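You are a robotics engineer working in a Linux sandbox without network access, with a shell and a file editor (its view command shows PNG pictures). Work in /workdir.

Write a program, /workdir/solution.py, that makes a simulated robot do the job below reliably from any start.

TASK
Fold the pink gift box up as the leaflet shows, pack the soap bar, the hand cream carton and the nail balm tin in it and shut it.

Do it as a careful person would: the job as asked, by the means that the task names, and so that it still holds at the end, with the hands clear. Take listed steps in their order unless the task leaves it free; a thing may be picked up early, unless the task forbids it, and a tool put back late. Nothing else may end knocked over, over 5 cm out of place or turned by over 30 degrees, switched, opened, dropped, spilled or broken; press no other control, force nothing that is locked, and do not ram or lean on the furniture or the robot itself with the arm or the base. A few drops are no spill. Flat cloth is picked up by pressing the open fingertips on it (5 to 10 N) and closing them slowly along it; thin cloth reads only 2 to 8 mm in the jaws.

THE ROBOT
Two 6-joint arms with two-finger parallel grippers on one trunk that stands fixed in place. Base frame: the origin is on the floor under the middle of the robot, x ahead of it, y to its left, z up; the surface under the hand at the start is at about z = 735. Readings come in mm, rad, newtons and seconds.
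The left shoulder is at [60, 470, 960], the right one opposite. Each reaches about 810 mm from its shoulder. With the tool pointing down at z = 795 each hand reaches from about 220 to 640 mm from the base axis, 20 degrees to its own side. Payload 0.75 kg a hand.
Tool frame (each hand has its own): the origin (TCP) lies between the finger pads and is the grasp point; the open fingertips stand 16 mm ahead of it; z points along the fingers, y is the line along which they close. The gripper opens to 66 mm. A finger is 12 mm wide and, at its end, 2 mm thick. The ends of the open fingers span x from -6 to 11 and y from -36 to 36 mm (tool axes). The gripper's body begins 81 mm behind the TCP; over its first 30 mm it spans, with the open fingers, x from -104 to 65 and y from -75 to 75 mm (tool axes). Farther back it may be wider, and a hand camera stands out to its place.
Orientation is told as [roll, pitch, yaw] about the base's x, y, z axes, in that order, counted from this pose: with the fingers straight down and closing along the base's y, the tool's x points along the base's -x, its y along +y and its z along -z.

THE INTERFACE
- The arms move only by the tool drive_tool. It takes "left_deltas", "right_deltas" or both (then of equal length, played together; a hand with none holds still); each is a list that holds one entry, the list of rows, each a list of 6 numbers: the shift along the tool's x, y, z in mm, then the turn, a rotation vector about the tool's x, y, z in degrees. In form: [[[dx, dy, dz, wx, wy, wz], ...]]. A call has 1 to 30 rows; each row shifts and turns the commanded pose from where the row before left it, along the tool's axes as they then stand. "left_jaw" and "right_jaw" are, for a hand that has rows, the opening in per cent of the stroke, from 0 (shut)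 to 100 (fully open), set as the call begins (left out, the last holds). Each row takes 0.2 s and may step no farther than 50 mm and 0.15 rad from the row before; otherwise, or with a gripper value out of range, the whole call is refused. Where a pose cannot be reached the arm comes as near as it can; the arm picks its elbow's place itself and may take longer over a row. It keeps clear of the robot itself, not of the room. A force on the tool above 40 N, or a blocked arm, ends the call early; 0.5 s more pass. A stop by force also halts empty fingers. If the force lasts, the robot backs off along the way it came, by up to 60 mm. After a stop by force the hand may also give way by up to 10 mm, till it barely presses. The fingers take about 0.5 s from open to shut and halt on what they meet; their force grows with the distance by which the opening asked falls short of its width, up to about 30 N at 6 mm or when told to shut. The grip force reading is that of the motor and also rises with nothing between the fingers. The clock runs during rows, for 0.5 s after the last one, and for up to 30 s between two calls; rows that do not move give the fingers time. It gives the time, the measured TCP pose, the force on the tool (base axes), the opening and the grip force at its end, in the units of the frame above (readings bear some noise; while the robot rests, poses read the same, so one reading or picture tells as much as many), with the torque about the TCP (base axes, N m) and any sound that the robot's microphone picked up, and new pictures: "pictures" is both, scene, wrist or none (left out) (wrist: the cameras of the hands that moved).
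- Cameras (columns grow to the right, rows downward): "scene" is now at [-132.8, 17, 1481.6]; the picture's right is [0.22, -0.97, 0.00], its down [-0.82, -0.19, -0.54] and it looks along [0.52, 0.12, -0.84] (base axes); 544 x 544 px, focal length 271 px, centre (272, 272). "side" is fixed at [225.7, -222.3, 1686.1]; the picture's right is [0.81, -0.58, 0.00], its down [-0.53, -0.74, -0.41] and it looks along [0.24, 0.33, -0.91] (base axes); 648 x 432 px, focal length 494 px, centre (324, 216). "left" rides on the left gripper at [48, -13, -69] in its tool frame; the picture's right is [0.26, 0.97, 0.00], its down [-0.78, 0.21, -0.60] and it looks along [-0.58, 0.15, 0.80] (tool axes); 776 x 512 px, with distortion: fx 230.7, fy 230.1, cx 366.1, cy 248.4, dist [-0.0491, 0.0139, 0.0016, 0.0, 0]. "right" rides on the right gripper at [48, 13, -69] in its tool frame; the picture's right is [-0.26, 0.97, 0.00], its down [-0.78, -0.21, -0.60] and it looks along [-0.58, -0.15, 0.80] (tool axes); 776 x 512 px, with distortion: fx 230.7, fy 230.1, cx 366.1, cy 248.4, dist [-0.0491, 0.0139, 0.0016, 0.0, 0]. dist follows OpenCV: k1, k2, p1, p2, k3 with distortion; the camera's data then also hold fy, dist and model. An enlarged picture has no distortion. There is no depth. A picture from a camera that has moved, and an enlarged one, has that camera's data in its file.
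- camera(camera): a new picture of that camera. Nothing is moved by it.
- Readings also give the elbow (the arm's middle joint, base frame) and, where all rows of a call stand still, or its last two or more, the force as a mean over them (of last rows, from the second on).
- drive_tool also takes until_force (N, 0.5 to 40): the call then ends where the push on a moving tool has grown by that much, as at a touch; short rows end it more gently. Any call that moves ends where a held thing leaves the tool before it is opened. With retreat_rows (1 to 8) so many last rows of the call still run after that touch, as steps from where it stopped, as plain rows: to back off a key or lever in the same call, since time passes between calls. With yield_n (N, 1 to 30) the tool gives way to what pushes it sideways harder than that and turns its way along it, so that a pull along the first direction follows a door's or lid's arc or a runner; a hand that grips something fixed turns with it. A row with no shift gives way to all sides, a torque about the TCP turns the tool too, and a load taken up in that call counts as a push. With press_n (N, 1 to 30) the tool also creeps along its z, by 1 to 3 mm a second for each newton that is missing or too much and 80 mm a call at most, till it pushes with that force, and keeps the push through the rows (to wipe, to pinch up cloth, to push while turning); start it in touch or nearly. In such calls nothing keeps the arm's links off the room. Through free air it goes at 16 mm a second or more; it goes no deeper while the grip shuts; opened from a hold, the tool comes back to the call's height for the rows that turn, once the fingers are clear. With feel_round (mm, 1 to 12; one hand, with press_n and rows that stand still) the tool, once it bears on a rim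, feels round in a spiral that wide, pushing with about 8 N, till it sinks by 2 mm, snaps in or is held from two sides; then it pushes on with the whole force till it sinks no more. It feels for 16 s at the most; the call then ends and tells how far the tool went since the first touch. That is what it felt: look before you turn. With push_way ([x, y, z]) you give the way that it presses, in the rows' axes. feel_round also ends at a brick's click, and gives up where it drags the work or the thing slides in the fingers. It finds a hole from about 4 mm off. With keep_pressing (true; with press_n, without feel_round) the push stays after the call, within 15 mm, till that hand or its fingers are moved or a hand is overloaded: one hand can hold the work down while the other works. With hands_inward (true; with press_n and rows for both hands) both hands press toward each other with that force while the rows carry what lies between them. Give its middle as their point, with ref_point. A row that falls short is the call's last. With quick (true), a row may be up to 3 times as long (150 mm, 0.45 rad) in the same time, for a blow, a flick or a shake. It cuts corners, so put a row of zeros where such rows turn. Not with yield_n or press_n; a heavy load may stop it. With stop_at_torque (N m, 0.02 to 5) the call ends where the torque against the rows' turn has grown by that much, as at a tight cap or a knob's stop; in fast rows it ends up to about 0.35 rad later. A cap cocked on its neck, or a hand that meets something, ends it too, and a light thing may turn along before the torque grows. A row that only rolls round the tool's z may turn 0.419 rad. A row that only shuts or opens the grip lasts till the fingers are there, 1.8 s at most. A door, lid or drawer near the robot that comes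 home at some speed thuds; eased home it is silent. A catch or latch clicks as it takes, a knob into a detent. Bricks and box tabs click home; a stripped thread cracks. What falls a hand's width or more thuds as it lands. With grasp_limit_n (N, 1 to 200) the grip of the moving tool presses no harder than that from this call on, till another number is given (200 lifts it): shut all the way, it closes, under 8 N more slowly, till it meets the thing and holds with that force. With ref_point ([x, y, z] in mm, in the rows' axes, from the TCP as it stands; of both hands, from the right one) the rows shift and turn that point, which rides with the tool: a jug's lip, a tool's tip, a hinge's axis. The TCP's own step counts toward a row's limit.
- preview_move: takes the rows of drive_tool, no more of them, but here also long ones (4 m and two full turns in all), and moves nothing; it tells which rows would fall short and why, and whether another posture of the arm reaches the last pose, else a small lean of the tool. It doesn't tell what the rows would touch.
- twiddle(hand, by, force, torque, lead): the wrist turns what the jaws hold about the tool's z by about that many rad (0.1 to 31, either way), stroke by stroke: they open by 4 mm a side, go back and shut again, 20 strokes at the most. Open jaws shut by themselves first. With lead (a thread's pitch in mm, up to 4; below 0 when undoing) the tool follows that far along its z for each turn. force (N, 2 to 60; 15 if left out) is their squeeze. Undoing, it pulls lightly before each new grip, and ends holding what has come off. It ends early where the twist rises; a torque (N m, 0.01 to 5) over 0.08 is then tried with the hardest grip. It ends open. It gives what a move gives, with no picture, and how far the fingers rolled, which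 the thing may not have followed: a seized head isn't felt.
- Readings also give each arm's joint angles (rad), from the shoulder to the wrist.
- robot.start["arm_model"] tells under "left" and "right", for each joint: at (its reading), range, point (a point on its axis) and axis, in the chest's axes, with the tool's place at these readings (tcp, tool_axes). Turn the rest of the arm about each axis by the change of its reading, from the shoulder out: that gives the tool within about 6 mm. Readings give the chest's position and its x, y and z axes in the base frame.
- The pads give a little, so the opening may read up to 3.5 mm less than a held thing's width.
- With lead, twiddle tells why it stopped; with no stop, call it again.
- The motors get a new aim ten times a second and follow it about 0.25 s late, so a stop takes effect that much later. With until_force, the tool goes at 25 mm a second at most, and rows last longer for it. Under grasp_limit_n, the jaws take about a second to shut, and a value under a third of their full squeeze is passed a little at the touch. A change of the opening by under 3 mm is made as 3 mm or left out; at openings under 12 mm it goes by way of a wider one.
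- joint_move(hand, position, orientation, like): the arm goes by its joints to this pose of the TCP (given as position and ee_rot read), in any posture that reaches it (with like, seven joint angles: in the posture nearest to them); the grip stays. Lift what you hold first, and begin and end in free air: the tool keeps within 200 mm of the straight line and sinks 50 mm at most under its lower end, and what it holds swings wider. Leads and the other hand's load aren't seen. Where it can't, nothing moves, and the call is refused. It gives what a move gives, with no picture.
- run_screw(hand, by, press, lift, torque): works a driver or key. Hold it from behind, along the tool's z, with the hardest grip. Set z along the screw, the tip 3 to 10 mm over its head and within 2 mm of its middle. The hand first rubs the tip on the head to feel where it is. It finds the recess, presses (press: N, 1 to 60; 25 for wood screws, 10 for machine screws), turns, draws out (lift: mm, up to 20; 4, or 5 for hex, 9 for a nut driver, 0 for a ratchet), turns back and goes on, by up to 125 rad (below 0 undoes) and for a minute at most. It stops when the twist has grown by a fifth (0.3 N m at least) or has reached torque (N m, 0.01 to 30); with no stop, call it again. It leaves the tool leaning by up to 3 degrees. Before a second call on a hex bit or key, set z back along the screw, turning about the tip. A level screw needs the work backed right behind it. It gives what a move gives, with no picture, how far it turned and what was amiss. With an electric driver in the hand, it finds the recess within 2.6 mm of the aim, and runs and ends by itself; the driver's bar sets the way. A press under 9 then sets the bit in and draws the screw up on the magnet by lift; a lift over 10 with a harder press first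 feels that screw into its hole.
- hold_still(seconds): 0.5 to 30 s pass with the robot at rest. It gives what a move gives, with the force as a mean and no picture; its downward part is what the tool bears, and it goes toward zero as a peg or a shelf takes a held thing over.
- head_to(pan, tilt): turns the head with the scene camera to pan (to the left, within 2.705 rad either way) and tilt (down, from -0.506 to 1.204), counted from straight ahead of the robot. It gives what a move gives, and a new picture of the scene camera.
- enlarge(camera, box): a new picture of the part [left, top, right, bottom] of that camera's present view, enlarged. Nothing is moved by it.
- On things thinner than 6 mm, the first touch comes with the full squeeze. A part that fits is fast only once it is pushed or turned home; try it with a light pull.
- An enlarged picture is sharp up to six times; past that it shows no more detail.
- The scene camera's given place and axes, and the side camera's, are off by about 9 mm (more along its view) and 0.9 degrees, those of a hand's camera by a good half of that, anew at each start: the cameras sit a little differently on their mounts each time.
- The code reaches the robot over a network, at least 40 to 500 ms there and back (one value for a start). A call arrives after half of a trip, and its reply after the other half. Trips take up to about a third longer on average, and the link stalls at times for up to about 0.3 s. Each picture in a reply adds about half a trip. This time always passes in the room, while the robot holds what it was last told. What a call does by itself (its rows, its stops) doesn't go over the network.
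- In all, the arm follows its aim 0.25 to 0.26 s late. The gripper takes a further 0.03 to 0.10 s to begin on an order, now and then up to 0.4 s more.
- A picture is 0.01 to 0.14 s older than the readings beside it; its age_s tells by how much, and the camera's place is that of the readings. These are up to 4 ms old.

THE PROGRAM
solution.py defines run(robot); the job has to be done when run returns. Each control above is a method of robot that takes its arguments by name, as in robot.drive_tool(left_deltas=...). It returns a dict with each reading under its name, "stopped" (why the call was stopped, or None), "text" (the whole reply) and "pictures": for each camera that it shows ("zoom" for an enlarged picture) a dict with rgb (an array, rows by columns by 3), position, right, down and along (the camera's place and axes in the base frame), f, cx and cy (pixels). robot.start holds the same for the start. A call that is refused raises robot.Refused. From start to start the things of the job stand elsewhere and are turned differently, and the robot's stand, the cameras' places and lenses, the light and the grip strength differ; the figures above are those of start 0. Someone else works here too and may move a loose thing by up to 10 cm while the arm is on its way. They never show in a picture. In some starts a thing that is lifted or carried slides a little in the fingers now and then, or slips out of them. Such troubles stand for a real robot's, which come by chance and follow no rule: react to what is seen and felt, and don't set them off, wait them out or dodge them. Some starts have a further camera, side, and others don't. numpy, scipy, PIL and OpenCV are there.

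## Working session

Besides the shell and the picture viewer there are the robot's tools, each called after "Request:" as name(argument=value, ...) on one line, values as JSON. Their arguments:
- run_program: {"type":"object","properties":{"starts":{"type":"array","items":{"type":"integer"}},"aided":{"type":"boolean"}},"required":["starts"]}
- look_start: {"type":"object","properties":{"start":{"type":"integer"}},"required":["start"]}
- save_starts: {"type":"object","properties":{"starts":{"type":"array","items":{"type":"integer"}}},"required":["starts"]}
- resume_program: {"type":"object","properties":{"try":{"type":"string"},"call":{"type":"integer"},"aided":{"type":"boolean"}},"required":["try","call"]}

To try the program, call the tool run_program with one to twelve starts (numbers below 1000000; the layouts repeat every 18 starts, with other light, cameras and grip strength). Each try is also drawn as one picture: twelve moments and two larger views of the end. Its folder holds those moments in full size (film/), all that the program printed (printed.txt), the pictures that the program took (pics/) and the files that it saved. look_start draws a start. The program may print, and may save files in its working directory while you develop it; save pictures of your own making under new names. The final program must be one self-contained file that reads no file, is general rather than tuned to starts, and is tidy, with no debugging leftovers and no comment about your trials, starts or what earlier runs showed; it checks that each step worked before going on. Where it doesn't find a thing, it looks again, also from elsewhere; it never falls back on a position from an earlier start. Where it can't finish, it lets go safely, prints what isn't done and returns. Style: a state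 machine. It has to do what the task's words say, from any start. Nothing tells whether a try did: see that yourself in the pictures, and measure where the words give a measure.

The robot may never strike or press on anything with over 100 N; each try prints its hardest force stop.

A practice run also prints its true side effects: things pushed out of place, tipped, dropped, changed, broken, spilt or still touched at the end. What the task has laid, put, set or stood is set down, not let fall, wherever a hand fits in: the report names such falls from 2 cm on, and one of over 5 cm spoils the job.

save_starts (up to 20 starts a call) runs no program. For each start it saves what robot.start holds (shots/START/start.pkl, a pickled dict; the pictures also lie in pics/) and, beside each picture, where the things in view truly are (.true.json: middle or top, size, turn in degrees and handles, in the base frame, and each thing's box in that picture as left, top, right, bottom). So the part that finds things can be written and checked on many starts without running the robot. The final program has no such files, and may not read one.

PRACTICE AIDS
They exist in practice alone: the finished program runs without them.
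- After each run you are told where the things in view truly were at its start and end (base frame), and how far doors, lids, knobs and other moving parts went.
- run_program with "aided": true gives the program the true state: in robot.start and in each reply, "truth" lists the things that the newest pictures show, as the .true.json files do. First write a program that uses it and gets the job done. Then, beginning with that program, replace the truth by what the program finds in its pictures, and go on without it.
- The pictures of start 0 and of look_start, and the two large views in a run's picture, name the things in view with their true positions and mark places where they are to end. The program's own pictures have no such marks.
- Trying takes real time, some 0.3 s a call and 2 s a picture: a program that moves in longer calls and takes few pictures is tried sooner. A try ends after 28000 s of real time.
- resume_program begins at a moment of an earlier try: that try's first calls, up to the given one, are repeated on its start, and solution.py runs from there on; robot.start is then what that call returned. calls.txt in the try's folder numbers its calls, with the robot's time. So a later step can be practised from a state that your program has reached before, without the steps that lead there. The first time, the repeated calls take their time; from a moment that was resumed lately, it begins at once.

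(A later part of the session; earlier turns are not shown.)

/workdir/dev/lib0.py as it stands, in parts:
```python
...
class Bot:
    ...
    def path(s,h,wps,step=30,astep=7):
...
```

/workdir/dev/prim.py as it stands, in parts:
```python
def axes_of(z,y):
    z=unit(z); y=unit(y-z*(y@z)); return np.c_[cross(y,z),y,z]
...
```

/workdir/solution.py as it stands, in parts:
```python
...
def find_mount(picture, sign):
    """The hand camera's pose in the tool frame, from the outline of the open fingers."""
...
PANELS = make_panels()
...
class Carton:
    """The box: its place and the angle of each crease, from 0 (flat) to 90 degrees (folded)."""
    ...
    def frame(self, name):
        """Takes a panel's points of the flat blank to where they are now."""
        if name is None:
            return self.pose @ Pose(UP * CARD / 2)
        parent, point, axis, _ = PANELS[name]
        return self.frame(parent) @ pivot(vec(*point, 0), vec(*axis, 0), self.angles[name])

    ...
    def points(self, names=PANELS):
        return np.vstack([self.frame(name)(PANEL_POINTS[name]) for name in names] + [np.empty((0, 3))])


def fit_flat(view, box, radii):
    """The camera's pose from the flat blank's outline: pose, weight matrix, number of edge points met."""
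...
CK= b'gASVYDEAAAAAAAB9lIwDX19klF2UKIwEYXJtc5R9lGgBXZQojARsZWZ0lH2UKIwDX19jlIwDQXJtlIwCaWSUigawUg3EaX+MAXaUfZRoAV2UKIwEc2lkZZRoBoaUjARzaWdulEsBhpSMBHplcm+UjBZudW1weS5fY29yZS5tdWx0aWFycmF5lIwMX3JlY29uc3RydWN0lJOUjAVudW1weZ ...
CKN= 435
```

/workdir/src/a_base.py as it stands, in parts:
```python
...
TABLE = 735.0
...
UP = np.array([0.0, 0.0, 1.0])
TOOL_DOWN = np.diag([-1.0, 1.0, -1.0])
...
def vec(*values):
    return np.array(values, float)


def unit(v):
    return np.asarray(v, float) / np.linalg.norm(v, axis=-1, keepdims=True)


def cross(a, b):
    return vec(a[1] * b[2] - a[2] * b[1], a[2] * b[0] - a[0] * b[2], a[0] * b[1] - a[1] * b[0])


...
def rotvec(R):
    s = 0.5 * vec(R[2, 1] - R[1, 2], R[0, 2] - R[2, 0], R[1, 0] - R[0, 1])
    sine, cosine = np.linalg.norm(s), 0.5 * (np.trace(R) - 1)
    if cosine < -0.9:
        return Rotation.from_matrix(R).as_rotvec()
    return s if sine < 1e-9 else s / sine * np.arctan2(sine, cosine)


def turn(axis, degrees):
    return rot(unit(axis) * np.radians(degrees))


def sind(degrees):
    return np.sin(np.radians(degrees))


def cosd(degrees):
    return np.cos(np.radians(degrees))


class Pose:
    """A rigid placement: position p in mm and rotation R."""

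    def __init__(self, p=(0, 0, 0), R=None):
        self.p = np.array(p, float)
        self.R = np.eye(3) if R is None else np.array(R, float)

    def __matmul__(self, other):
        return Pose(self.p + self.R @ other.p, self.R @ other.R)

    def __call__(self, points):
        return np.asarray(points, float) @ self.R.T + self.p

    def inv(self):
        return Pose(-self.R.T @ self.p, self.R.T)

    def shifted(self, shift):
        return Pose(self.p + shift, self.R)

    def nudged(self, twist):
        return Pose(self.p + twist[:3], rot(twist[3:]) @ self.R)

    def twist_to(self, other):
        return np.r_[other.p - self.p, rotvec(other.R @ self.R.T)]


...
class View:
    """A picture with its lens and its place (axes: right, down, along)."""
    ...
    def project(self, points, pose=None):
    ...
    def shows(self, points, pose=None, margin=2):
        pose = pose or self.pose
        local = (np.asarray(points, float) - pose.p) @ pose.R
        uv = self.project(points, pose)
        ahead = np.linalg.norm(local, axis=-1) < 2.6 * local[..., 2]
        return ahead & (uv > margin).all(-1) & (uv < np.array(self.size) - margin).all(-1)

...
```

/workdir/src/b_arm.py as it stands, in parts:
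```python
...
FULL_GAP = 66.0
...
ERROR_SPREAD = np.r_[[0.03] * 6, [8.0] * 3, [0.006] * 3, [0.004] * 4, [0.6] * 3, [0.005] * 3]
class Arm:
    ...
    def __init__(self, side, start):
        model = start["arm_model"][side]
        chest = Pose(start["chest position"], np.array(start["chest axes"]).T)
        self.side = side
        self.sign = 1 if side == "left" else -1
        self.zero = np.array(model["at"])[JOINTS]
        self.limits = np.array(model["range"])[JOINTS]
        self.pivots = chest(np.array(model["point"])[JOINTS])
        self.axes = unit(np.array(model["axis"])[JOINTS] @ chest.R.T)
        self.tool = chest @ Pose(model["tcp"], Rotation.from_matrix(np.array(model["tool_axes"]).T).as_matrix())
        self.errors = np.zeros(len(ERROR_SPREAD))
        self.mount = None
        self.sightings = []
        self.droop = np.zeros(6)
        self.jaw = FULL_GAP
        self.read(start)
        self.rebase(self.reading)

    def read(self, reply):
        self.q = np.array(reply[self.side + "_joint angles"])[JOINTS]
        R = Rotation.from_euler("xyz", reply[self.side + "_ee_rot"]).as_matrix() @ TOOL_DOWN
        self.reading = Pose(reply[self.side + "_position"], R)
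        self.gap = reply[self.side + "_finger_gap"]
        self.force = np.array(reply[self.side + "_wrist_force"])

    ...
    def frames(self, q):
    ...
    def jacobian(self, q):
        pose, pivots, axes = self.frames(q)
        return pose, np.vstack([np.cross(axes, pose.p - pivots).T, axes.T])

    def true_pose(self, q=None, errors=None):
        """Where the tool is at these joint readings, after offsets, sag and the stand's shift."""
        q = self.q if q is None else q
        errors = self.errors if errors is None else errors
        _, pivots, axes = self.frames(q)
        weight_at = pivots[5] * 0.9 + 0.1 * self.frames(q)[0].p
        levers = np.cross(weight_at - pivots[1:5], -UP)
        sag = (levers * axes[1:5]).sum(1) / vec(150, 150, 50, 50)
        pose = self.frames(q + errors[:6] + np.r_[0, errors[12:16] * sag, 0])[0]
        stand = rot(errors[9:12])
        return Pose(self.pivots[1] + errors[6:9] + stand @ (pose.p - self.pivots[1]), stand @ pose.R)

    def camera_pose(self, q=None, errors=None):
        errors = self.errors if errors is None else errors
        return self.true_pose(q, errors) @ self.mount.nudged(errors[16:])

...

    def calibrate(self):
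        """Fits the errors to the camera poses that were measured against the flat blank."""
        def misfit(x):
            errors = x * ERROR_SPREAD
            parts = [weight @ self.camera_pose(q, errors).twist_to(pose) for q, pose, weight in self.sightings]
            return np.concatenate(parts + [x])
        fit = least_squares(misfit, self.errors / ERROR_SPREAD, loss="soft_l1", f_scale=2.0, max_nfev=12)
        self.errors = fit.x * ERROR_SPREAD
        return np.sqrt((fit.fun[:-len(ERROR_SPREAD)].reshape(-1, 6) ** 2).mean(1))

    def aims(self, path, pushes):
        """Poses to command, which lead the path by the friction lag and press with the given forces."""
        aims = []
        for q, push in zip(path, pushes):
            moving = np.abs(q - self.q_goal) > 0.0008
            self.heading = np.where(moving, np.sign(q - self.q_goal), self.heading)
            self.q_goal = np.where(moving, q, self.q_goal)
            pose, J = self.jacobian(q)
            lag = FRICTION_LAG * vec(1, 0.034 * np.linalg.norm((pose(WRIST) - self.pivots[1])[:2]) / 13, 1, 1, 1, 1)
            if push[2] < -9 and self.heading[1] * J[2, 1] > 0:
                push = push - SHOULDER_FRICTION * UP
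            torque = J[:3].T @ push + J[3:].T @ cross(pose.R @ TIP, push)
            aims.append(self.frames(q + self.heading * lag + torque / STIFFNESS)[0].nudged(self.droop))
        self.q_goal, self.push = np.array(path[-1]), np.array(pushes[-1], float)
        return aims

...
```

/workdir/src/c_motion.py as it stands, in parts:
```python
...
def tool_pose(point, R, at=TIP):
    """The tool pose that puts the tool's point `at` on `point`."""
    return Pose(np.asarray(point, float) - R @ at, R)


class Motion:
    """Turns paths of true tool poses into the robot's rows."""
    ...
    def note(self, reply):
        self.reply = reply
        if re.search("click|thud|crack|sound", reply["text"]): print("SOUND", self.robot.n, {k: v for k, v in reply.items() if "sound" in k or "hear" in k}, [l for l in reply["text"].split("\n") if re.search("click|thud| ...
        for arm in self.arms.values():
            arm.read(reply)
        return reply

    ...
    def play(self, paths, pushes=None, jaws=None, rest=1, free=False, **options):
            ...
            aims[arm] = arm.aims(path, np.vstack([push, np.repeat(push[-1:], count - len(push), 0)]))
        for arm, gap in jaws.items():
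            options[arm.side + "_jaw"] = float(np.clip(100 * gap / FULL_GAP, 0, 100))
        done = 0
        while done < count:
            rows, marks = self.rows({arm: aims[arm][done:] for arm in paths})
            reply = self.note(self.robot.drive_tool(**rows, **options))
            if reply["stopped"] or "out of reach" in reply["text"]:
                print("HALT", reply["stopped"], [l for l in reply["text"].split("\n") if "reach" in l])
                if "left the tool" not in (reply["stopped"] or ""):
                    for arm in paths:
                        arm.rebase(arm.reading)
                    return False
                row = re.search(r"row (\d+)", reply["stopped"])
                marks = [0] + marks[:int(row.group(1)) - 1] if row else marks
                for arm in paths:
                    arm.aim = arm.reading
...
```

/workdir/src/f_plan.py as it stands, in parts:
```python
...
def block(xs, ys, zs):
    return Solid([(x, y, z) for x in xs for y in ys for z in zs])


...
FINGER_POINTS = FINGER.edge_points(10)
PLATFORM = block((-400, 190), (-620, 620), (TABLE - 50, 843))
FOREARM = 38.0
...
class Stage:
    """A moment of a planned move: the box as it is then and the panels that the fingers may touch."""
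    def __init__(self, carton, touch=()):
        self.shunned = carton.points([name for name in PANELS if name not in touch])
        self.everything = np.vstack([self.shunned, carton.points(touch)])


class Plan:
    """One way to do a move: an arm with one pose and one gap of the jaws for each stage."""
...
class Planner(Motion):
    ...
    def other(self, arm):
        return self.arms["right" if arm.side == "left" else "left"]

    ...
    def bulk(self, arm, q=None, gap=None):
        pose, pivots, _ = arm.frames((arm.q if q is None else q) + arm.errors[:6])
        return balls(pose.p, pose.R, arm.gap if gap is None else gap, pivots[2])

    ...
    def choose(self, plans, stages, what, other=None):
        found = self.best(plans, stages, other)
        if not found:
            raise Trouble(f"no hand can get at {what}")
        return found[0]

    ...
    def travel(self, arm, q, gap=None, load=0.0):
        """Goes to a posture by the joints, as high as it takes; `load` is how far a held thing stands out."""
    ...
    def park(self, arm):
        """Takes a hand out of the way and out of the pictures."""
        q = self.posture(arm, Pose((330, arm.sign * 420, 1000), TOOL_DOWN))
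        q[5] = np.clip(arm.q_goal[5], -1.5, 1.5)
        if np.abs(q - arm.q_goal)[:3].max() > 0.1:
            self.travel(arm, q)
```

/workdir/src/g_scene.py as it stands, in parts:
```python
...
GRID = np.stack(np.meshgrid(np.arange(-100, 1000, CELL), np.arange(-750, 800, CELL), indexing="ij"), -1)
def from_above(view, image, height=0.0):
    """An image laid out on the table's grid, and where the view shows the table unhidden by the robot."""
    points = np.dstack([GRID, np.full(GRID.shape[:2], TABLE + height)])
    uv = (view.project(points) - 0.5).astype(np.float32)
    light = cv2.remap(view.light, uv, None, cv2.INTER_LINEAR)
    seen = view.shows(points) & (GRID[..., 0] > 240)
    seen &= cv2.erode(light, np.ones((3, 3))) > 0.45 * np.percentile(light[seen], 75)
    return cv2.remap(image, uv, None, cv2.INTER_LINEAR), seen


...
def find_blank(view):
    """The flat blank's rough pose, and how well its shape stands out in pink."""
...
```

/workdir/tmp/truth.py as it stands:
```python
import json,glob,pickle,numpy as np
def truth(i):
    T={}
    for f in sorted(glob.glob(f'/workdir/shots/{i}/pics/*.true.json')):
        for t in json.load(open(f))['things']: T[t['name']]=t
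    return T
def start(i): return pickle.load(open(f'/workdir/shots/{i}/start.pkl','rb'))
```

```bash
cd /workdir && grep -A1 "^\[" runs/033_start9/out.txt | head -8 | cut -c1-200; head -16 runs/033_start3/out.txt | cut -c1-160; ls runs/033_start9/pics | head -40 | tr '\n' ' '; cat runs/033_start9/pics/*zoom.json | head -30 | cut -c1-400 | head -5; python3 -c "
import sys; sys.path.insert(0,'tmp')
from truth import *
for i in range(18):
    T=truth(i)
    if 'gift goods tray' not in T: continue
    t=T['gift goods tray']; a=np.radians(t['yaw']); R=np.array([[np.cos(a),np.sin(a)],[-np.sin(a),np.cos(a)]])
    print(i,t['centre'],t['yaw'],[((R@(np.array(T[n]['centre'][:2])-t['centre'][:2])).round().tolist(),(T[n]['yaw']-t['yaw'])%360) for n in('soap bar','hand cream carton','nail balm tin') if n in T])
print(T['soap bar'],t)"
```

```text
[-0.1 -0.2  0.4  0.2 -0.3 -1.4  0.4 -0.2  0.  -2.2  0.9  0.   0.2 -0.3  1.5  0.4  0.4  0.4 -0.7  0.2  0.3  0. ] [ 1.1 -0.8  1.   0.  -0.  -0. ]
right 141 [ 4.4 -1.2  6.2] [3.8] [  2.6  78.5 -82.5 -12.7  41.8   9.3]
--
[-0.4 -0.1 -0.6  0.9 -0.5 -1.  -0.2 -0.3  0.   1.7  3.4 -0.1  0.3  0.1  0.1 -1.3 -0.2  0.9  0.4  0.4  1.1 -0.5] [-0.4  0.8  4.1  0.  -0.  -0. ]
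left left {'cost': 0.2, 'room': 27.0, 'y': 0.0, 'pitch': 0.0, 'flip': 1.0} q [ 0.9  0.5  2.  -0.   0.7  1.5] [ 0.9  0.9  1.4 -0.1  1.5  1.6]
left 180 [ 2.6  1.8 -0.2] [0.1] [ 3.1  8.2 -3.   1.9  5.4 -2.7]
left 171 [-2.7  2.1 -1. ] [1.  0.6] [-0.2 -0.3 -2.6  0.9  7.   1.4]
left 152 [ 2.2 -3.3 -1. ] [1.2 1.3 0.8] [-0.6  7.  -6.1 -3.5  6.1  1.9]
left 168 [ 0.8  0.4 -0.8] [1.4 1.6 1.1 0.4] [ 1.4 -5.  -0.9 -4.   3.8  2.8]
left 144 [0.8 0.6 0.6] [1.1 1.8 1.1 0.5 1. ] [-0.5  4.3  0.7  5.2 -4.9  0.2]
left 161 [-0.2  0.9 -0.5] [1.2 1.6 1.3 0.6 1.  0.6] [-0.1 -3.3  2.3 -2.2  4.6  2.7]
[ 0.1  0.3  0.2 -0.5  0.1 -1.1  0.4 -0.1  0.2 -1.  -0.5 -0.  -0.3  0.1  0.9  0.1 -0.   0.5 -0.9  0.7  1.  -0. ] [ 1.  -0.8  2.1  0.  -0.  -0. ]
right 158 [ 2.5  2.9 -3.3] [0.8] [  3.3  25.9 -12.7 -10.8   5.    9.9]
right 163 [ 1.2 -1.3 -0.7] [1.4 0.7] [-2.5 12.4 -1.4 -8.2 11.6  1.6]
skip right -10 90 120 None
right 141 [-1.9  2.9  0.6] [1.  1.3 0.7] [ -0.4   8.1 -14.1  -4.6  19.2  -9. ]
skip right 0 130 100 None
right 185 [-0.2  0.  -0.6] [1.2 1.4 0.8 0.3] [  0.5  -8.4  -4.1 -11.5   6.8  13.3]
[ 0.5  0.3 -0.4 -2.3  1.3  0.8  0.9  0.5  0.7  0.1  0.6  0.1  0.4  0.1  0.6  1.1  1.2  1.  -0.2  0.2  0.5 -0.1] [-0.2  1.   4.2  0.  -0.   0. ]
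left left {'cost': 0.8, 'room': 13.3, 'y': 0.0, 'pitch': -12.0, 'flip': 1.0} q [1.  0.5 1.9 0.3 0.7 1.4] [0.9 0.9 1.2 0.2 1.5 1.6]
hover [-74.7  -0.6   8.9] [-141.6   -0.5    7.2] [-1.5  1.   0.9] 66.1 0.0
000_left.json 000_left.png 000_right.json 000_right.png 000_scene.json 000_scene.png 000_side.json 000_side.png 006_left.json 006_left.png 008_left.json 008_left.png 011_left.json 011_left.png 014_left.json 014_left.png 016_left.json 016_left.png 019_left.json 019_left.png 025_right.json 025_right.png 027_right.json 027_right.png 030_right.json 030_right.png 033_right.json 033_right.png 048_left.json 048_left.png 053_zoom.json 053_zoom.png 072_right.json 072_right.png 081_right.json 081_right.png 085_zoom.json 085_zoom.png {"position": [-134.2, -5.1, 1478.4], "right": [-0.0697, -0.9976, 0.0], "down": [-0.8647, 0.0604, -0.4987], "along": [0.4975, -0.0348, -0.8668], "f": 1031.6, "cx": 419.2, "cy": 379.3, "age_s": 0.018}{"position": [-134.2, -5.1, 1478.4], "right": [-0.0697, -0.9976, 0.0], "down": [-0.8647, 0.0604, -0.4987], "along": [0.4975, -0.0348, -0.8668], "f": 1031.6, "cx": 419.2, "cy": 379.3, "age_s": 0.036}
5 [513.0, -252.0, 739.0] 146.0 [([-36.0, -45.0], 6.0), ([52.0, 0.0], 88.0), ([-35.0, 45.0], 0.0)]
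8 [501.0, 33.0, 740.0] -176.0 [([-36.0, -46.0], 6.0), ([52.0, 0.0], 88.0), ([-36.0, 45.0], 0.0)]
9 [476.0, -296.0, 739.0] -85.0 [([-36.0, -45.0], 6.0), ([51.0, -0.0], 88.0), ([-36.0, 45.0], 0.0)]
15 [531.0, -101.0, 739.0] -32.0 [([-36.0, -45.0], 6.0), ([52.0, -0.0], 88.0), ([-36.0, 45.0], 0.0)]
{'name': 'soap bar', 'centre': [587.0, -135.0, 749.0], 'size': [62.0, 40.0, 20.0], 'yaw': 80.0, 'tilt': 0, 'foot_top_z': [739.0, 759.0], 'box': [397, 328, 425, 365]} {'name': 'gift goods tray', 'centre': [531.0, -101.0, 739.0], 'size': [180.0, 200.0, 9.0], 'yaw': -32.0, 'tilt': 0, 'foot_top_z': [735.0, 744.0], 'box': [338, 143, 430, 228]}
```

```bash
cd /workdir && python3 - <<'E'
s=open('src/g_scene.py').read()
s=s.replace("""    seen = view.shows(points) & (GRID[..., 0] > 240)
""","""    share = min(1, (DECK - TABLE) / (view.pose.p[2] - TABLE))
    seen = view.shows(points) & (GRID[..., 0] + share * (view.pose.p[0] - GRID[..., 0]) > DECK_FRONT)
""")
open('src/g_scene.py','w').write(s)
s=open('src/f_plan.py').read()
s=s.replace("PLATFORM = block((-400, 190), (-620, 620), (TABLE - 50, 843))","DECK, DECK_FRONT = 843.0, 190.0\nPLATFORM = block((-400, DECK_FRONT), (-620, 620), (TABLE - 50, DECK))")
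s=s.replace("""        self.shunned = carton.points([name for name in PANELS if name not in touch])
        self.everything = np.vstack([self.shunned, carton.points(touch)])""","""        self.shunned = self.everything = np.empty((0, 3))
        if carton:
            self.shunned = carton.points([name for name in PANELS if name not in touch])
            self.everything = np.vstack([self.shunned, carton.points(touch)])""")
open('src/f_plan.py','w').write(s)
s=open('src/b_arm.py').read()
i,j=s.index("    def calibrate(self):"),s.index("    def aims(self")
s=s[:i]+s[j:]
s=s.replace("        self.sightings = []\n","").replace("""        _, pivots, axes = self.frames(q)
        weight_at = pivots[5] * 0.9 + 0.1 * self.frames(q)[0].p
""","""        pose, pivots, axes = self.frames(q)
        weight_at = pivots[5] * 0.9 + 0.1 * pose.p
""")
open('src/b_arm.py','w').write(s)
s=open('src/a_base.py').read()
s=s.replace('''class Pose:
''','''def axes_of(z, y):
    """Tool axes with the fingers along z that close as nearly as can be along y."""
    z = unit(z)
    y = unit(y - z * (y @ z))
    return np.c_[cross(y, z), y, z]


def pointing(azimuth, lean=90):
    """The direction that leans from straight down toward an azimuth."""
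    return vec(cosd(azimuth) * sind(lean), sind(azimuth) * sind(lean), -cosd(lean))


def bearing_of(v):
    return np.degrees(np.arctan2(v[1], v[0]))


class Pose:
''',1)
open('src/a_base.py','w').write(s)
s=open('src/c_motion.py').read()
s=re_=s
import re
s='\n'.join(l for l in s.split('\n') if 'print("SOUND"' not in l and 'print("HALT"' not in l)
open('src/c_motion.py','w').write(s)
E
cat > src/k_watch.py <<'E'


# ---------------------------------------------------------------- looking

# Where a hand looks at the flat blank from: place in the box frame, lean away from the shoulder, lean aside, roll.
VIEWPOINTS = [((0, 90, 190), 15, 0, 0), ((-30, 60, 110), 20, 0, -60), ((10, 90, 120), 10, 25, 60),
              ((-50, 60, 110), 10, -25, 0), ((0, 130, 100), -5, 0, 0), ((50, 40, 120), 32, 12, 25)]


class Watcher(Planner):
    """Takes pictures and brings the arms and all cameras into one frame."""

    def __init__(self, robot):
        super().__init__(robot)
        self.head = View(robot.start["pictures"]["scene"])
        self.head_error = Pose()

    def turn_head(self, pan, tilt):
        self.head = View(self.note(self.robot.head_to(pan=pan, tilt=tilt))["pictures"]["scene"])

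    def zoom(self, point, reach):
        """An enlarged picture of the scene camera that shows `reach` mm round a point."""
        pose = self.head_error @ self.head.pose
        half = min(reach * self.head.focal[0] / np.linalg.norm(point - pose.p), min(self.head.size) / 2)
        u, v = np.clip(self.head.project(point, pose), half, np.array(self.head.size) - half)
        reply = self.robot.enlarge(camera="scene", box=[int(u - half), int(v - half), int(u + half), int(v + half)])
        view = View(reply["pictures"]["zoom"])
        view.pose = self.head_error @ view.pose
        return view

    def glance(self, arm):
        return View(self.robot.camera(camera=arm.side)["pictures"][arm.side], arm.camera_pose())

    def sight_blank(self, view, box, radii):
        """A camera's pose in the frame of the flat blank with its weight, or None."""
        pose, weight, count = fit_flat(view, box, radii)
        return (box.inv() @ pose, weight) if count > 60 else None

    def visit(self, arm, spot, away, aside, roll):
        """Takes a hand to a viewpoint, or as near to it as it reaches well."""
        point = self.carton.pose(vec(arm.sign, 1, 1) * spot)
        bearing = bearing_of(point - arm.pivots[1])
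        plans = []
        for back in range(-60, 300, 30):
            R = turn(UP, bearing) @ turn((1, 0, 0), aside) @ turn((0, 1, 0), -away - back / 10) \
                @ turn(UP, arm.sign * roll) @ TOOL_DOWN
            plans.append(Plan(arm, [tool_pose(point - back * pointing(bearing), R)], FULL_GAP, (back / 80) ** 2))
        plan = self.choose(plans, [Stage(self.carton)], "a viewpoint", self.bulk(self.other(arm)))
        self.travel(arm, plan.path[0], FULL_GAP)

    def fit_arms(self, sightings, guess):
        """Fits both arms' errors and the blank's place to the cameras' poses over the blank."""
        arms = list(self.arms.values())

        def unpack(x):
            box = guess.nudged(vec(20 * x[0], 20 * x[1], 0, 0, 0, 0.025 * x[2]))
            return box, dict(zip(arms, x[3:].reshape(2, -1) * ERROR_SPREAD))

        def misfit(x):
            box, errors = unpack(x)
            return np.concatenate([weight @ arm.camera_pose(q, errors[arm]).twist_to(box @ pose)
                                   for arm, q, pose, weight in sightings] + [x])
        start = np.concatenate([guess.twist_to(self.carton.pose)[[0, 1, 5]] / (20, 20, 0.025)]
                               + [arm.errors / ERROR_SPREAD for arm in arms])
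        fit = least_squares(misfit, start, loss="soft_l1", f_scale=2.0, max_nfev=10)
        box, errors = unpack(fit.x)
        self.carton = Carton(box)
        for arm in arms:
            arm.errors = errors[arm]
        return np.sqrt((fit.fun[:6 * len(sightings)].reshape(-1, 6) ** 2).mean(1))

    def calibrate(self):
        """Measures the arms and the scene camera against the flat blank; tells whether all of it agrees."""
        guess, sightings = self.carton.pose, []
        for arm in self.arms.values():
            for number, viewpoint in enumerate(VIEWPOINTS):
                self.visit(arm, *viewpoint)
                view = self.glance(arm)
                sighting = self.sight_blank(view, self.carton.pose if number else find_blank(view)[0], (30, 20, 12, 6, 3, 3))
                if sighting:
                    sightings.append((arm, arm.q, *sighting))
                    misses = self.fit_arms(sightings, guess)
                    self.say("cal", arm.side, view.pose.twist_to(self.carton.pose @ sighting[0])[:3], misses)
            self.park(arm)
            if sum(sighting[0] is arm for sighting in sightings) < 4:
                return False
        self.head_error = Pose()
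        view = self.zoom(self.carton.pose((0, 70, 0)), 250)
        sighting = self.sight_blank(view, find_blank(view)[0], (16, 10, 6, 3, 3))
        if sighting:
            self.head_error = self.carton.pose @ sighting[0] @ view.pose.inv()
        return bool(sighting) and misses.max() < 4
E
mkdir -p old && cp dev/prim.py dev/devkit.py dev/fake.py old/ && rm dev/e[0-9]*.py
cat > dev/devkit.py <<'E'


import pickle
np.set_printoptions(suppress=True,linewidth=200,precision=1)
OUT=open('out.txt','w')
def say(*a): print(*a,file=OUT); OUT.flush()
Motion.say=lambda s,*a:say(*a)
NAMES={'pink gift box '+k:v for k,v in {'left side':'left','right side':'right','front wall':'front','wall top':'rim','inner wall':'inner','back wall':'back','lid':'lid','lid flap':'flap','left lid wing':'left wing','right lid wing':'right wing','left front ear':'left front ear','right front ear':'right front ear','left back ear':'left back ear','right back ear':'right back ear'}.items()}
def xyy(p): return np.r_[p.p[:2],bearing_of(p.R[:,0])]
def brief(ang): return ' '.join(f"{''.join(w[0] for w in k.split()) if ' ' in k else k[:3]}={ang[k]:.0f}" for k in PANELS if abs(ang.get(k,0))>1.5)
class Count:
    def __init__(s,r,n=0): s._r=r; s.n=n; s.start=r.start; s.Refused=r.Refused; s.last=r.start
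    def __getattr__(s,k):
        f=getattr(s._r,k)
        def g(**kw):
            s.n+=1; r=s.last=f(**kw)
            if r.get('heard'): say('SOUND',s.n,r['heard'])
            if r.get('stopped') or 'out of reach' in r.get('text',''): say('HALT',s.n,r['stopped'],[l for l in r['text'].split('\n') if 'reach' in l])
            return r
        return g
def _plain(o,memo,skip=('robot','reply','rgb','smooth','light','pink')):
    if isinstance(o,dict): return {'__d':[(_plain(k,memo,skip),_plain(v,memo,skip)) for k,v in o.items()]}
    if isinstance(o,(list,tuple)): return type(o)(_plain(v,memo,skip) for v in o)
    if type(o).__name__ in globals() and hasattr(o,'__dict__') and not isinstance(o,np.ndarray):
        if id(o) in memo: return {'__r':id(o)}
        memo[id(o)]=1
        return {'__c':type(o).__name__,'id':id(o),'v':_plain({k:v for k,v in o.__dict__.items() if k not in skip},memo,skip)}
    return o
def _build(o,memo):
    if isinstance(o,dict):
        if '__d' in o: return {_build(k,memo):_build(v,memo) for k,v in o['__d']}
        if '__r' in o: return memo[o['__r']]
        x=memo[o['id']]=object.__new__(globals()[o['__c']]); x.__dict__.update(_build(o['v'],memo)); return x
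    if isinstance(o,(list,tuple)): return type(o)(_build(v,memo) for v in o)
    return o
def dump(m,name):
    open(f'ck_{name}_{m.robot.n}.pkl','wb').write(pickle.dumps(_plain({k:v for k,v in m.__dict__.items() if k not in('robot','reply')},{})))
def resume(cls,robot):
    import base64
    m=cls.__new__(cls); m.__dict__.update(_build(pickle.loads(base64.b64decode(CK)),{})); m.robot=Count(robot,CKN); m.reply=robot.start; return m
def keep(name,view,extra=None):
    d={k:getattr(view,k) for k in('focal','centre','dist')}; d.update(p=view.pose.p,R=view.pose.R,png=cv2.imencode('.png',view.rgb)[1],extra=extra)
    open(name+'.pkl','wb').write(pickle.dumps(d))
E
cat > mk.sh <<'E'
#!/bin/bash
# mk.sh experiment.py [checkpoint.pkl]
cat src/[a-z]_*.py dev/devkit.py $1 > solution.py
if [ -n "$2" ]; then python3 -c "
import base64,sys,re
f='$2'; n=re.search(r'_(\d+)\.pkl',f).group(1)
print('CK=',base64.b64encode(open(f,'rb').read())); print('CKN=',n); print(f,'call',n,file=sys.stderr)" >> solution.py; fi
python3 -m py_compile solution.py
E
cat > dev/e1.py <<'E'
def run(robot):
    m=Watcher(Count(robot))
    for arm in m.arms.values():
        arm.mount,q=find_mount(robot.start['pictures'][arm.side],arm.sign); say('mount',q)
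    for arm in m.arms.values(): m.park(arm)
    m.turn_head(0.05,0.92); keep('head',m.head)
    box,q=find_blank(m.head); m.carton=Carton(box); say(xyy(box),q)
    say(m.calibrate(),xyy(m.carton.pose),m.head_error(m.head.pose.p)-m.head.pose.p,np.degrees(rotvec(m.head_error.R)))
    for arm in m.arms.values(): say(arm.errors/ERROR_SPREAD)
    keep('wide',m.zoom(vec(520,60,TABLE),620),m.robot.last.get('truth'))
    keep('blank',m.zoom(m.carton.pose((0,70,0)),250),m.robot.last.get('truth'))
    say(list(m.robot.last))
    T={t['name']:t for t in robot.start['truth']}
    keep('tray',m.zoom(np.mean([T[n]['centre'] for n in('soap bar','hand cream carton','nail balm tin') if n in T],0),190),m.robot.last.get('truth'))
    dump(m,'cal')
E
./mk.sh dev/e1.py; cat > dev/fake.py <<'E'
# dry run of solution.py against a kinematic stand-in
import sys,pickle,numpy as np,os
sys.path.insert(0,'/workdir/tmp'); from truth import start
os.makedirs('/tmp/fake',exist_ok=True); src=open('/workdir/solution.py').read(); os.chdir('/tmp/fake')
G={'__name__':'sol'}; exec(compile(src,'/workdir/solution.py','exec'),G)
class Fake:
    class Refused(Exception): pass
    def __init__(s,i): s.start=start(i)
    def __getattr__(s,k): return lambda **kw:{**s.start,'pictures':{**s.start['pictures'],'zoom':s.start['pictures']['scene']}}
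def play(self,paths,pushes=None,jaws=None,rest=1,free=False,**o):
    for a,p in paths.items():
        if len(p): a.q=np.array(p[-1]); a.q_goal=a.q.copy()
    for a,g in (jaws or {}).items(): a.gap=g
    return True
G['Motion'].play=play
G['Watcher'].sight_blank=lambda s,v,b,r:(s.carton.pose.inv()@v.pose,np.eye(6))
try: G['run'](Fake(int(sys.argv[1])))
finally: print(open('out.txt').read())
E
time python3 dev/fake.py 16 2>&1 | tail -22 | cut -c1-150
```

```text
cal left [0. 0. 0.] [0. 0. 0. 0.]
cal left [0. 0. 0.] [0. 0. 0. 0. 0.]
cal left [-0. -0.  0.] [0. 0. 0. 0. 0. 0.]
cal right [-0. -0.  0.] [0. 0. 0. 0. 0. 0. 0.]
cal right [0. 0. 0.] [0. 0. 0. 0. 0. 0. 0. 0.]
cal right [0. 0. 0.] [0. 0. 0. 0. 0. 0. 0. 0. 0.]
cal right [0. 0. 0.] [0. 0. 0. 0. 0. 0. 0. 0. 0. 0.]
cal right [0. 0. 0.] [0. 0. 0. 0. 0. 0. 0. 0. 0. 0. 0.]
cal right [0. 0. 0.] [0. 0. 0. 0. 0. 0. 0. 0. 0. 0. 0. 0.]
True [332. 266. -66.] [0. 0. 0.] [-0.  0.  0.]
[0. 0. 0. 0. 0. 0. 0. 0. 0. 0. 0. 0. 0. 0. 0. 0. 0. 0. 0. 0. 0. 0.]
[0. 0. 0. 0. 0. 0. 0. 0. 0. 0. 0. 0. 0. 0. 0. 0. 0. 0. 0. 0. 0. 0.]
['stopped', 'text', 'clock', 'left_position', 'left_ee_rot', 'left_wrist_force', 'left_wrist_torque', 'left_finger_gap', 'left_gripper_force', 'left_j

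Traceback (most recent call last):
  File "/workdir/dev/fake.py", line 17, in <module>
    try: G['run'](Fake(int(sys.argv[1])))
         ~~~~~~~~^^^^^^^^^^^^^^^^^^^^^^^^
  File "/workdir/solution.py", line 1019, in run
    T={t['name']:t for t in robot.start['truth']}
                            ~~~~~~~~~~~^^^^^^^^^
KeyError: 'truth'
real	0m7.981s
user	0m7.346s
sys	0m0.250s
```

```bash
cd /workdir && sed -i "s/    T={t\['name'\]:t for t in robot.start\['truth'\]}/    T={t['name']:t for t in robot.start['truth']+TR}/; s/^    keep('blank'/    TR=m.robot.last.get('truth')\n    keep('blank'/" dev/e1.py && ./mk.sh dev/e1.py
```

```text
(no output)
```

Request:
run_program(starts=[0,1,2,4,7,8,10,12,13,14,15,16], aided=true)

```text
start 0: the program ran to its end; ended at 86 s after 33 calls; force stops 0; side effects: none; picture: runs/041_start0/film.png
truly, at the start (base frame, mm): pink gift box middle [322.0, 90.0, 736.0], turned -52.0 degrees; soap bar middle [606.0, -127.0, 749.0], turned 80.0 degrees; pink gift box inside top [323.0, 91.0, 737.0], turned -52.0 degrees; hand cream carton middle [586.0, -30.0, 749.0], turned 162.0 degrees; nail balm tin middle [519.0, -103.0, 748.0], turned 74.0 degrees; pink gift box back wall middle [390.0, 142.0, 736.0], turned to -0.0 degrees (shut 90.0, open 0.0); pink gift box lid middle [455.0, 192.0, 736.0], turned to -0.0 degrees (shut 90.0, open 0.0); pink gift box left back ear middle [322.0, 230.0, 736.0], turned to 0.0 degrees (shut 90.0, open 0.0); pink gift box left lid wing middle [396.0, 275.0, 736.0], turned to 0.0 degrees (shut 90.0, open 0.0); pink gift box right back ear middle [458.0, 54.0, 736.0], turned to 0.0 degrees (shut 90.0, open 0.0); pink gift box left side middle [254.0, 179.0, 736.0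], turned to -0.0 degrees (shut 90.0, open 0.0); pink gift box right lid wing middle [520.0, 114.0, 736.0], turned to 0.0 degrees (shut 90.0, open 0.0); pink gift box right side middle [391.0, 1.0, 736.0], turned to -0.0 degrees (shut 90.0, open 0.0); pink gift box lid flap middle [517.0, 240.0, 736.0], turned to -0.0 degrees (shut 90.0, open 0.0); pink gift box front wall middle [255.0, 38.0, 736.0], turned to -0.0 degrees (shut 90.0, open 0.0); pink gift box right front ear middle [322.0, -51.0, 736.0], turned to -0.0 degrees (shut 90.0, open 0.0)
truly, at the end (base frame, mm): pink gift box middle [322.0, 90.0, 736.0], turned -52.0 degrees; soap bar middle [606.0, -127.0, 749.0], turned 80.0 degrees; pink gift box inside top [323.0, 91.0, 737.0], turned -52.0 degrees; hand cream carton middle [586.0, -30.0, 749.0], turned 162.0 degrees; nail balm tin middle [519.0, -103.0, 748.0], turned 74.0 degrees; pink gift box left lid wing middle [396.0, 275.0, 736.0], turned to 0.0 degrees (shut 90.0, open 0.0); pink gift box left back ear middle [322.0, 230.0, 736.0], turned to 0.0 degrees (shut 90.0, open 0.0); pink gift box left side middle [254.0, 179.0, 736.0], turned to -0.0 degrees (shut 90.0, open 0.0); pink gift box lid flap middle [517.0, 240.0, 736.0], turned to -0.0 degrees (shut 90.0, open 0.0); pink gift box lid middle [455.0, 192.0, 736.0], turned to -0.0 degrees (shut 90.0, open 0.0); pink gift box back wall middle [390.0, 142.0, 736.0], turned to -0.0 degrees (shut 90.0, open 0.0); pink gift box left front ear middle [186.0, 126.0, 736.0], turned to -0.0 degrees (shut 90.0, open 0.0); gift box leaflet middle [712.0, 292.0, 868.0], turned -67.0 degrees; pink gift box right lid wing middle [520.0, 114.0, 736.0], turned to 0.0 degrees (shut 90.0, open 0.0)
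truly, parts that move: pink gift box back wall turns from 90 (shut) to 0 (open) degrees: -0 at the start, -0 to -0 on the way, -0 at the end; pink gift box lid turns from 90 (shut) to 0 (open) degrees: -0 at the start, -0 to -0 on the way, -0 at the end; pink gift box left back ear turns from 90 (shut) to 0 (open) degrees: 0 at the start, 0 to 0 on the way, 0 at the end; pink gift box left lid wing turns from 90 (shut) to 0 (open) degrees: 0 at the start, 0 to 0 on the way, 0 at the end; pink gift box right back ear turns from 90 (shut) to 0 (open) degrees: 0 at the start, 0 to 0 on the way, 0 at the end; pink gift box left side turns from 90 (shut) to 0 (open) degrees: -0 at the start, -0 to -0 on the way, -0 at the end; pink gift box right lid wing turns from 90 (shut) to 0 (open) degrees: 0 at the start, 0 to 0 on the way, 0 at the end; pink gift box right side turns from 90 (shut) to 0 (open) degrees: -0 at the start, -0 to -0 on the way, -0 at the end

start 1: the program ran to its end; ended at 84 s after 33 calls; force stops 0; side effects: none; picture: runs/041_start1/film.png
truly, at the start (base frame, mm): pink gift box middle [359.0, 99.0, 736.0], turned -65.0 degrees; soap bar middle [534.0, -245.0, 749.0], turned -14.0 degrees; pink gift box inside top [360.0, 100.0, 737.0], turned -65.0 degrees; hand cream carton middle [632.0, -233.0, 749.0], turned 68.0 degrees; nail balm tin middle [565.0, -161.0, 748.0], turned -20.0 degrees; pink gift box front wall middle [281.0, 63.0, 736.0], turned to -0.0 degrees (shut 90.0, open 0.0); pink gift box wall top middle [256.0, 51.0, 736.0], turned to -0.0 degrees (shut 90.0, open 0.0); pink gift box right front ear middle [328.0, -39.0, 736.0], turned to -0.0 degrees (shut 90.0, open 0.0); pink gift box inner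 wall middle [230.0, 39.0, 736.0], turned to -0.0 degrees (shut 90.0, open 0.0); pink gift box left front ear middle [234.0, 164.0, 736.0], turned to -0.0 degrees (shut 90.0, open 0.0); pink gift box left side middle [312.0, 201.0, 736.0], turned to -0.0 degrees (shut 90.0, open 0.0); pink gift box right side middle [406.0, -3.0, 736.0], turned to -0.0 degrees (shut 90.0, open 0.0); pink gift box back wall middle [437.0, 135.0, 736.0], turned to -0.0 degrees (shut 90.0, open 0.0); pink gift box left back ear middle [389.0, 236.0, 736.0], turned to 0.0 degrees (shut 90.0, open 0.0); pink gift box right back ear middle [483.0, 33.0, 736.0], turned to 0.0 degrees (shut 90.0, open 0.0); pink gift box lid middle [511.0, 170.0, 736.0], turned to -0.0 degrees (shut 90.0, open 0.0)
truly, at the end (base frame, mm): pink gift box middle [359.0, 99.0, 736.0], turned -65.0 degrees; soap bar middle [534.0, -245.0, 749.0], turned -14.0 degrees; pink gift box inside top [360.0, 100.0, 737.0], turned -65.0 degrees; hand cream carton middle [632.0, -233.0, 749.0], turned 68.0 degrees; nail balm tin middle [565.0, -161.0, 748.0], turned -20.0 degrees; pink gift box left back ear middle [389.0, 236.0, 736.0], turned to 0.0 degrees (shut 90.0, open 0.0); pink gift box left lid wing middle [471.0, 263.0, 736.0], turned to 0.0 degrees (shut 90.0, open 0.0); pink gift box left side middle [312.0, 201.0, 736.0], turned to -0.0 degrees (shut 90.0, open 0.0); pink gift box left front ear middle [234.0, 164.0, 736.0], turned to -0.0 degrees (shut 90.0, open 0.0); pink gift box back wall middle [437.0, 135.0, 736.0], turned to -0.0 degrees (shut 90.0, open 0.0); pink gift box lid middle [511.0, 170.0, 736.0], turned to -0.0 degrees (shut 90.0, open 0.0); gift goods tray middle [583.0, -215.0, 739.0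], turned -20.0 degrees; pink gift box lid flap middle [582.0, 202.0, 736.0], turned to -0.0 degrees (shut 90.0, open 0.0); pink gift box front wall middle [281.0, 63.0, 736.0], turned to -0.0 degrees (shut 90.0, open 0.0); gift box leaflet middle [717.0, 299.0, 868.0], turned -66.0 degrees
truly, parts that move: pink gift box front wall turns from 90 (shut) to 0 (open) degrees: -0 at the start, -0 to -0 on the way, -0 at the end; pink gift box wall top turns from 90 (shut) to 0 (open) degrees: -0 at the start, -0 to -0 on the way, -0 at the end; pink gift box right front ear turns from 90 (shut) to 0 (open) degrees: -0 at the start, -0 to -0 on the way, -0 at the end; pink gift box inner wall turns from 90 (shut) to 0 (open) degrees: -0 at the start, -0 to -0 on the way, -0 at the end; pink gift box left front ear turns from 90 (shut) to 0 (open) degrees: -0 at the start, -0 to -0 on the way, -0 at the end; pink gift box left side turns from 90 (shut) to 0 (open) degrees: -0 at the start, -0 to -0 on the way, -0 at the end; pink gift box right side turns from 90 (shut) to 0 (open) degrees: -0 at the start, -0 to -0 on the way, -0 at the end; pink gift box back wall turns from 90 (shut) to 0 (open) degrees: -0 at the start, -0 to -0 on the way, -0 at the end

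start 2: the program crashed; ended at 50 s after 16 calls; force stops 0; side effects: none; picture: runs/041_start2/film.png
truly, at the start (base frame, mm): pink gift box middle [312.0, 28.0, 736.0], turned -80.0 degrees; soap bar middle [482.0, -274.0, 749.0], turned 122.0 degrees; pink gift box inside top [313.0, 28.0, 737.0], turned -80.0 degrees; hand cream carton middle [402.0, -215.0, 749.0], turned -156.0 degrees; nail balm tin middle [401.0, -314.0, 748.0], turned 116.0 degrees; pink gift box back wall middle [396.0, 43.0, 736.0], turned to -0.0 degrees (shut 90.0, open 0.0); pink gift box right side middle [332.0, -82.0, 736.0], turned to -0.0 degrees (shut 90.0, open 0.0); pink gift box right back ear middle [415.0, -67.0, 736.0], turned to 0.0 degrees (shut 90.0, open 0.0); pink gift box front wall middle [227.0, 12.0, 736.0], turned to -0.0 degrees (shut 90.0, open 0.0); pink gift box lid middle [477.0, 58.0, 736.0], turned to -0.0 degrees (shut 90.0, open 0.0); pink gift box left side middle [291.0, 138.0, 736.0], turned to -0.0 degrees (shut 90.0, open 0.0); pink gift box left back ear middle [375.0, 153.0, 736.0], turned to 0.0 degrees (shut 90.0, open 0.0); pink gift box wall top middle [199.0, 7.0, 736.0], turned to -0.0 degrees (shut 90.0, open 0.0); pink gift box right front ear middle [247.0, -98.0, 736.0], turned to -0.0 degrees (shut 90.0, open 0.0); pink gift box right lid wing middle [498.0, -41.0, 736.0], turned to 0.0 degrees (shut 90.0, open 0.0); pink gift box left lid wing middle [461.0, 159.0, 736.0], turned to 0.0 degrees (shut 90.0, open 0.0)
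truly, at the end (base frame, mm): pink gift box middle [312.0, 28.0, 736.0], turned -80.0 degrees; soap bar middle [482.0, -274.0, 749.0], turned 122.0 degrees; pink gift box inside top [313.0, 28.0, 737.0], turned -80.0 degrees; hand cream carton middle [402.0, -215.0, 749.0], turned -156.0 degrees; nail balm tin middle [401.0, -314.0, 748.0], turned 116.0 degrees; gift goods tray middle [426.0, -262.0, 739.0], turned 116.0 degrees; pink gift box left back ear middle [375.0, 153.0, 736.0], turned to 0.0 degrees (shut 90.0, open 0.0); pink gift box left side middle [291.0, 138.0, 736.0], turned to -0.0 degrees (shut 90.0, open 0.0); pink gift box left lid wing middle [461.0, 159.0, 736.0], turned to 0.0 degrees (shut 90.0, open 0.0); pink gift box left front ear middle [206.0, 122.0, 736.0], turned to -0.0 degrees (shut 90.0, open 0.0); pink gift box right front ear middle [247.0, -98.0, 736.0], turned to -0.0 degrees (shut 90.0, open 0.0); pink gift box right side middle [332.0, -82.0, 736.0], turned to -0.0 degrees (shut 90.0, open 0.0); pink gift box right back ear middle [415.0, -67.0, 736.0], turned to 0.0 degrees (shut 90.0, open 0.0)
truly, parts that move: pink gift box back wall turns from 90 (shut) to 0 (open) degrees: -0 at the start, -0 to -0 on the way, -0 at the end; pink gift box right side turns from 90 (shut) to 0 (open) degrees: -0 at the start, -0 to -0 on the way, -0 at the end; pink gift box right back ear turns from 90 (shut) to 0 (open) degrees: 0 at the start, 0 to 0 on the way, 0 at the end; pink gift box front wall turns from 90 (shut) to 0 (open) degrees: -0 at the start, -0 to -0 on the way, -0 at the end; pink gift box lid turns from 90 (shut) to 0 (open) degrees: -0 at the start, -0 to -0 on the way, -0 at the end; pink gift box left side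 turns from 90 (shut) to 0 (open) degrees: -0 at the start, -0 to -0 on the way, -0 at the end; pink gift box left back ear turns from 90 (shut) to 0 (open) degrees: 0 at the start, 0 to 0 on the way, 0 at the end; pink gift box wall top turns from 90 (shut) to 0 (open) degrees: -0 at the start, -0 to -0 on the way, -0 at the end
Traceback (most recent call last):
  File "solution.py", line 1014, in run
    say(m.calibrate(),xyy(m.carton.pose),m.head_error(m.head.pose.p)-m.head.pose.p,np.degrees(rotvec(m.head_error.R)))
        ~~~~~~~~~~~^^
  File "solution.py", line 948, in calibrate
    self.visit(arm, *viewpoint)
    ~~~~~~~~~~^^^^^^^^^^^^^^^^^
  File "solution.py", line 919, in visit
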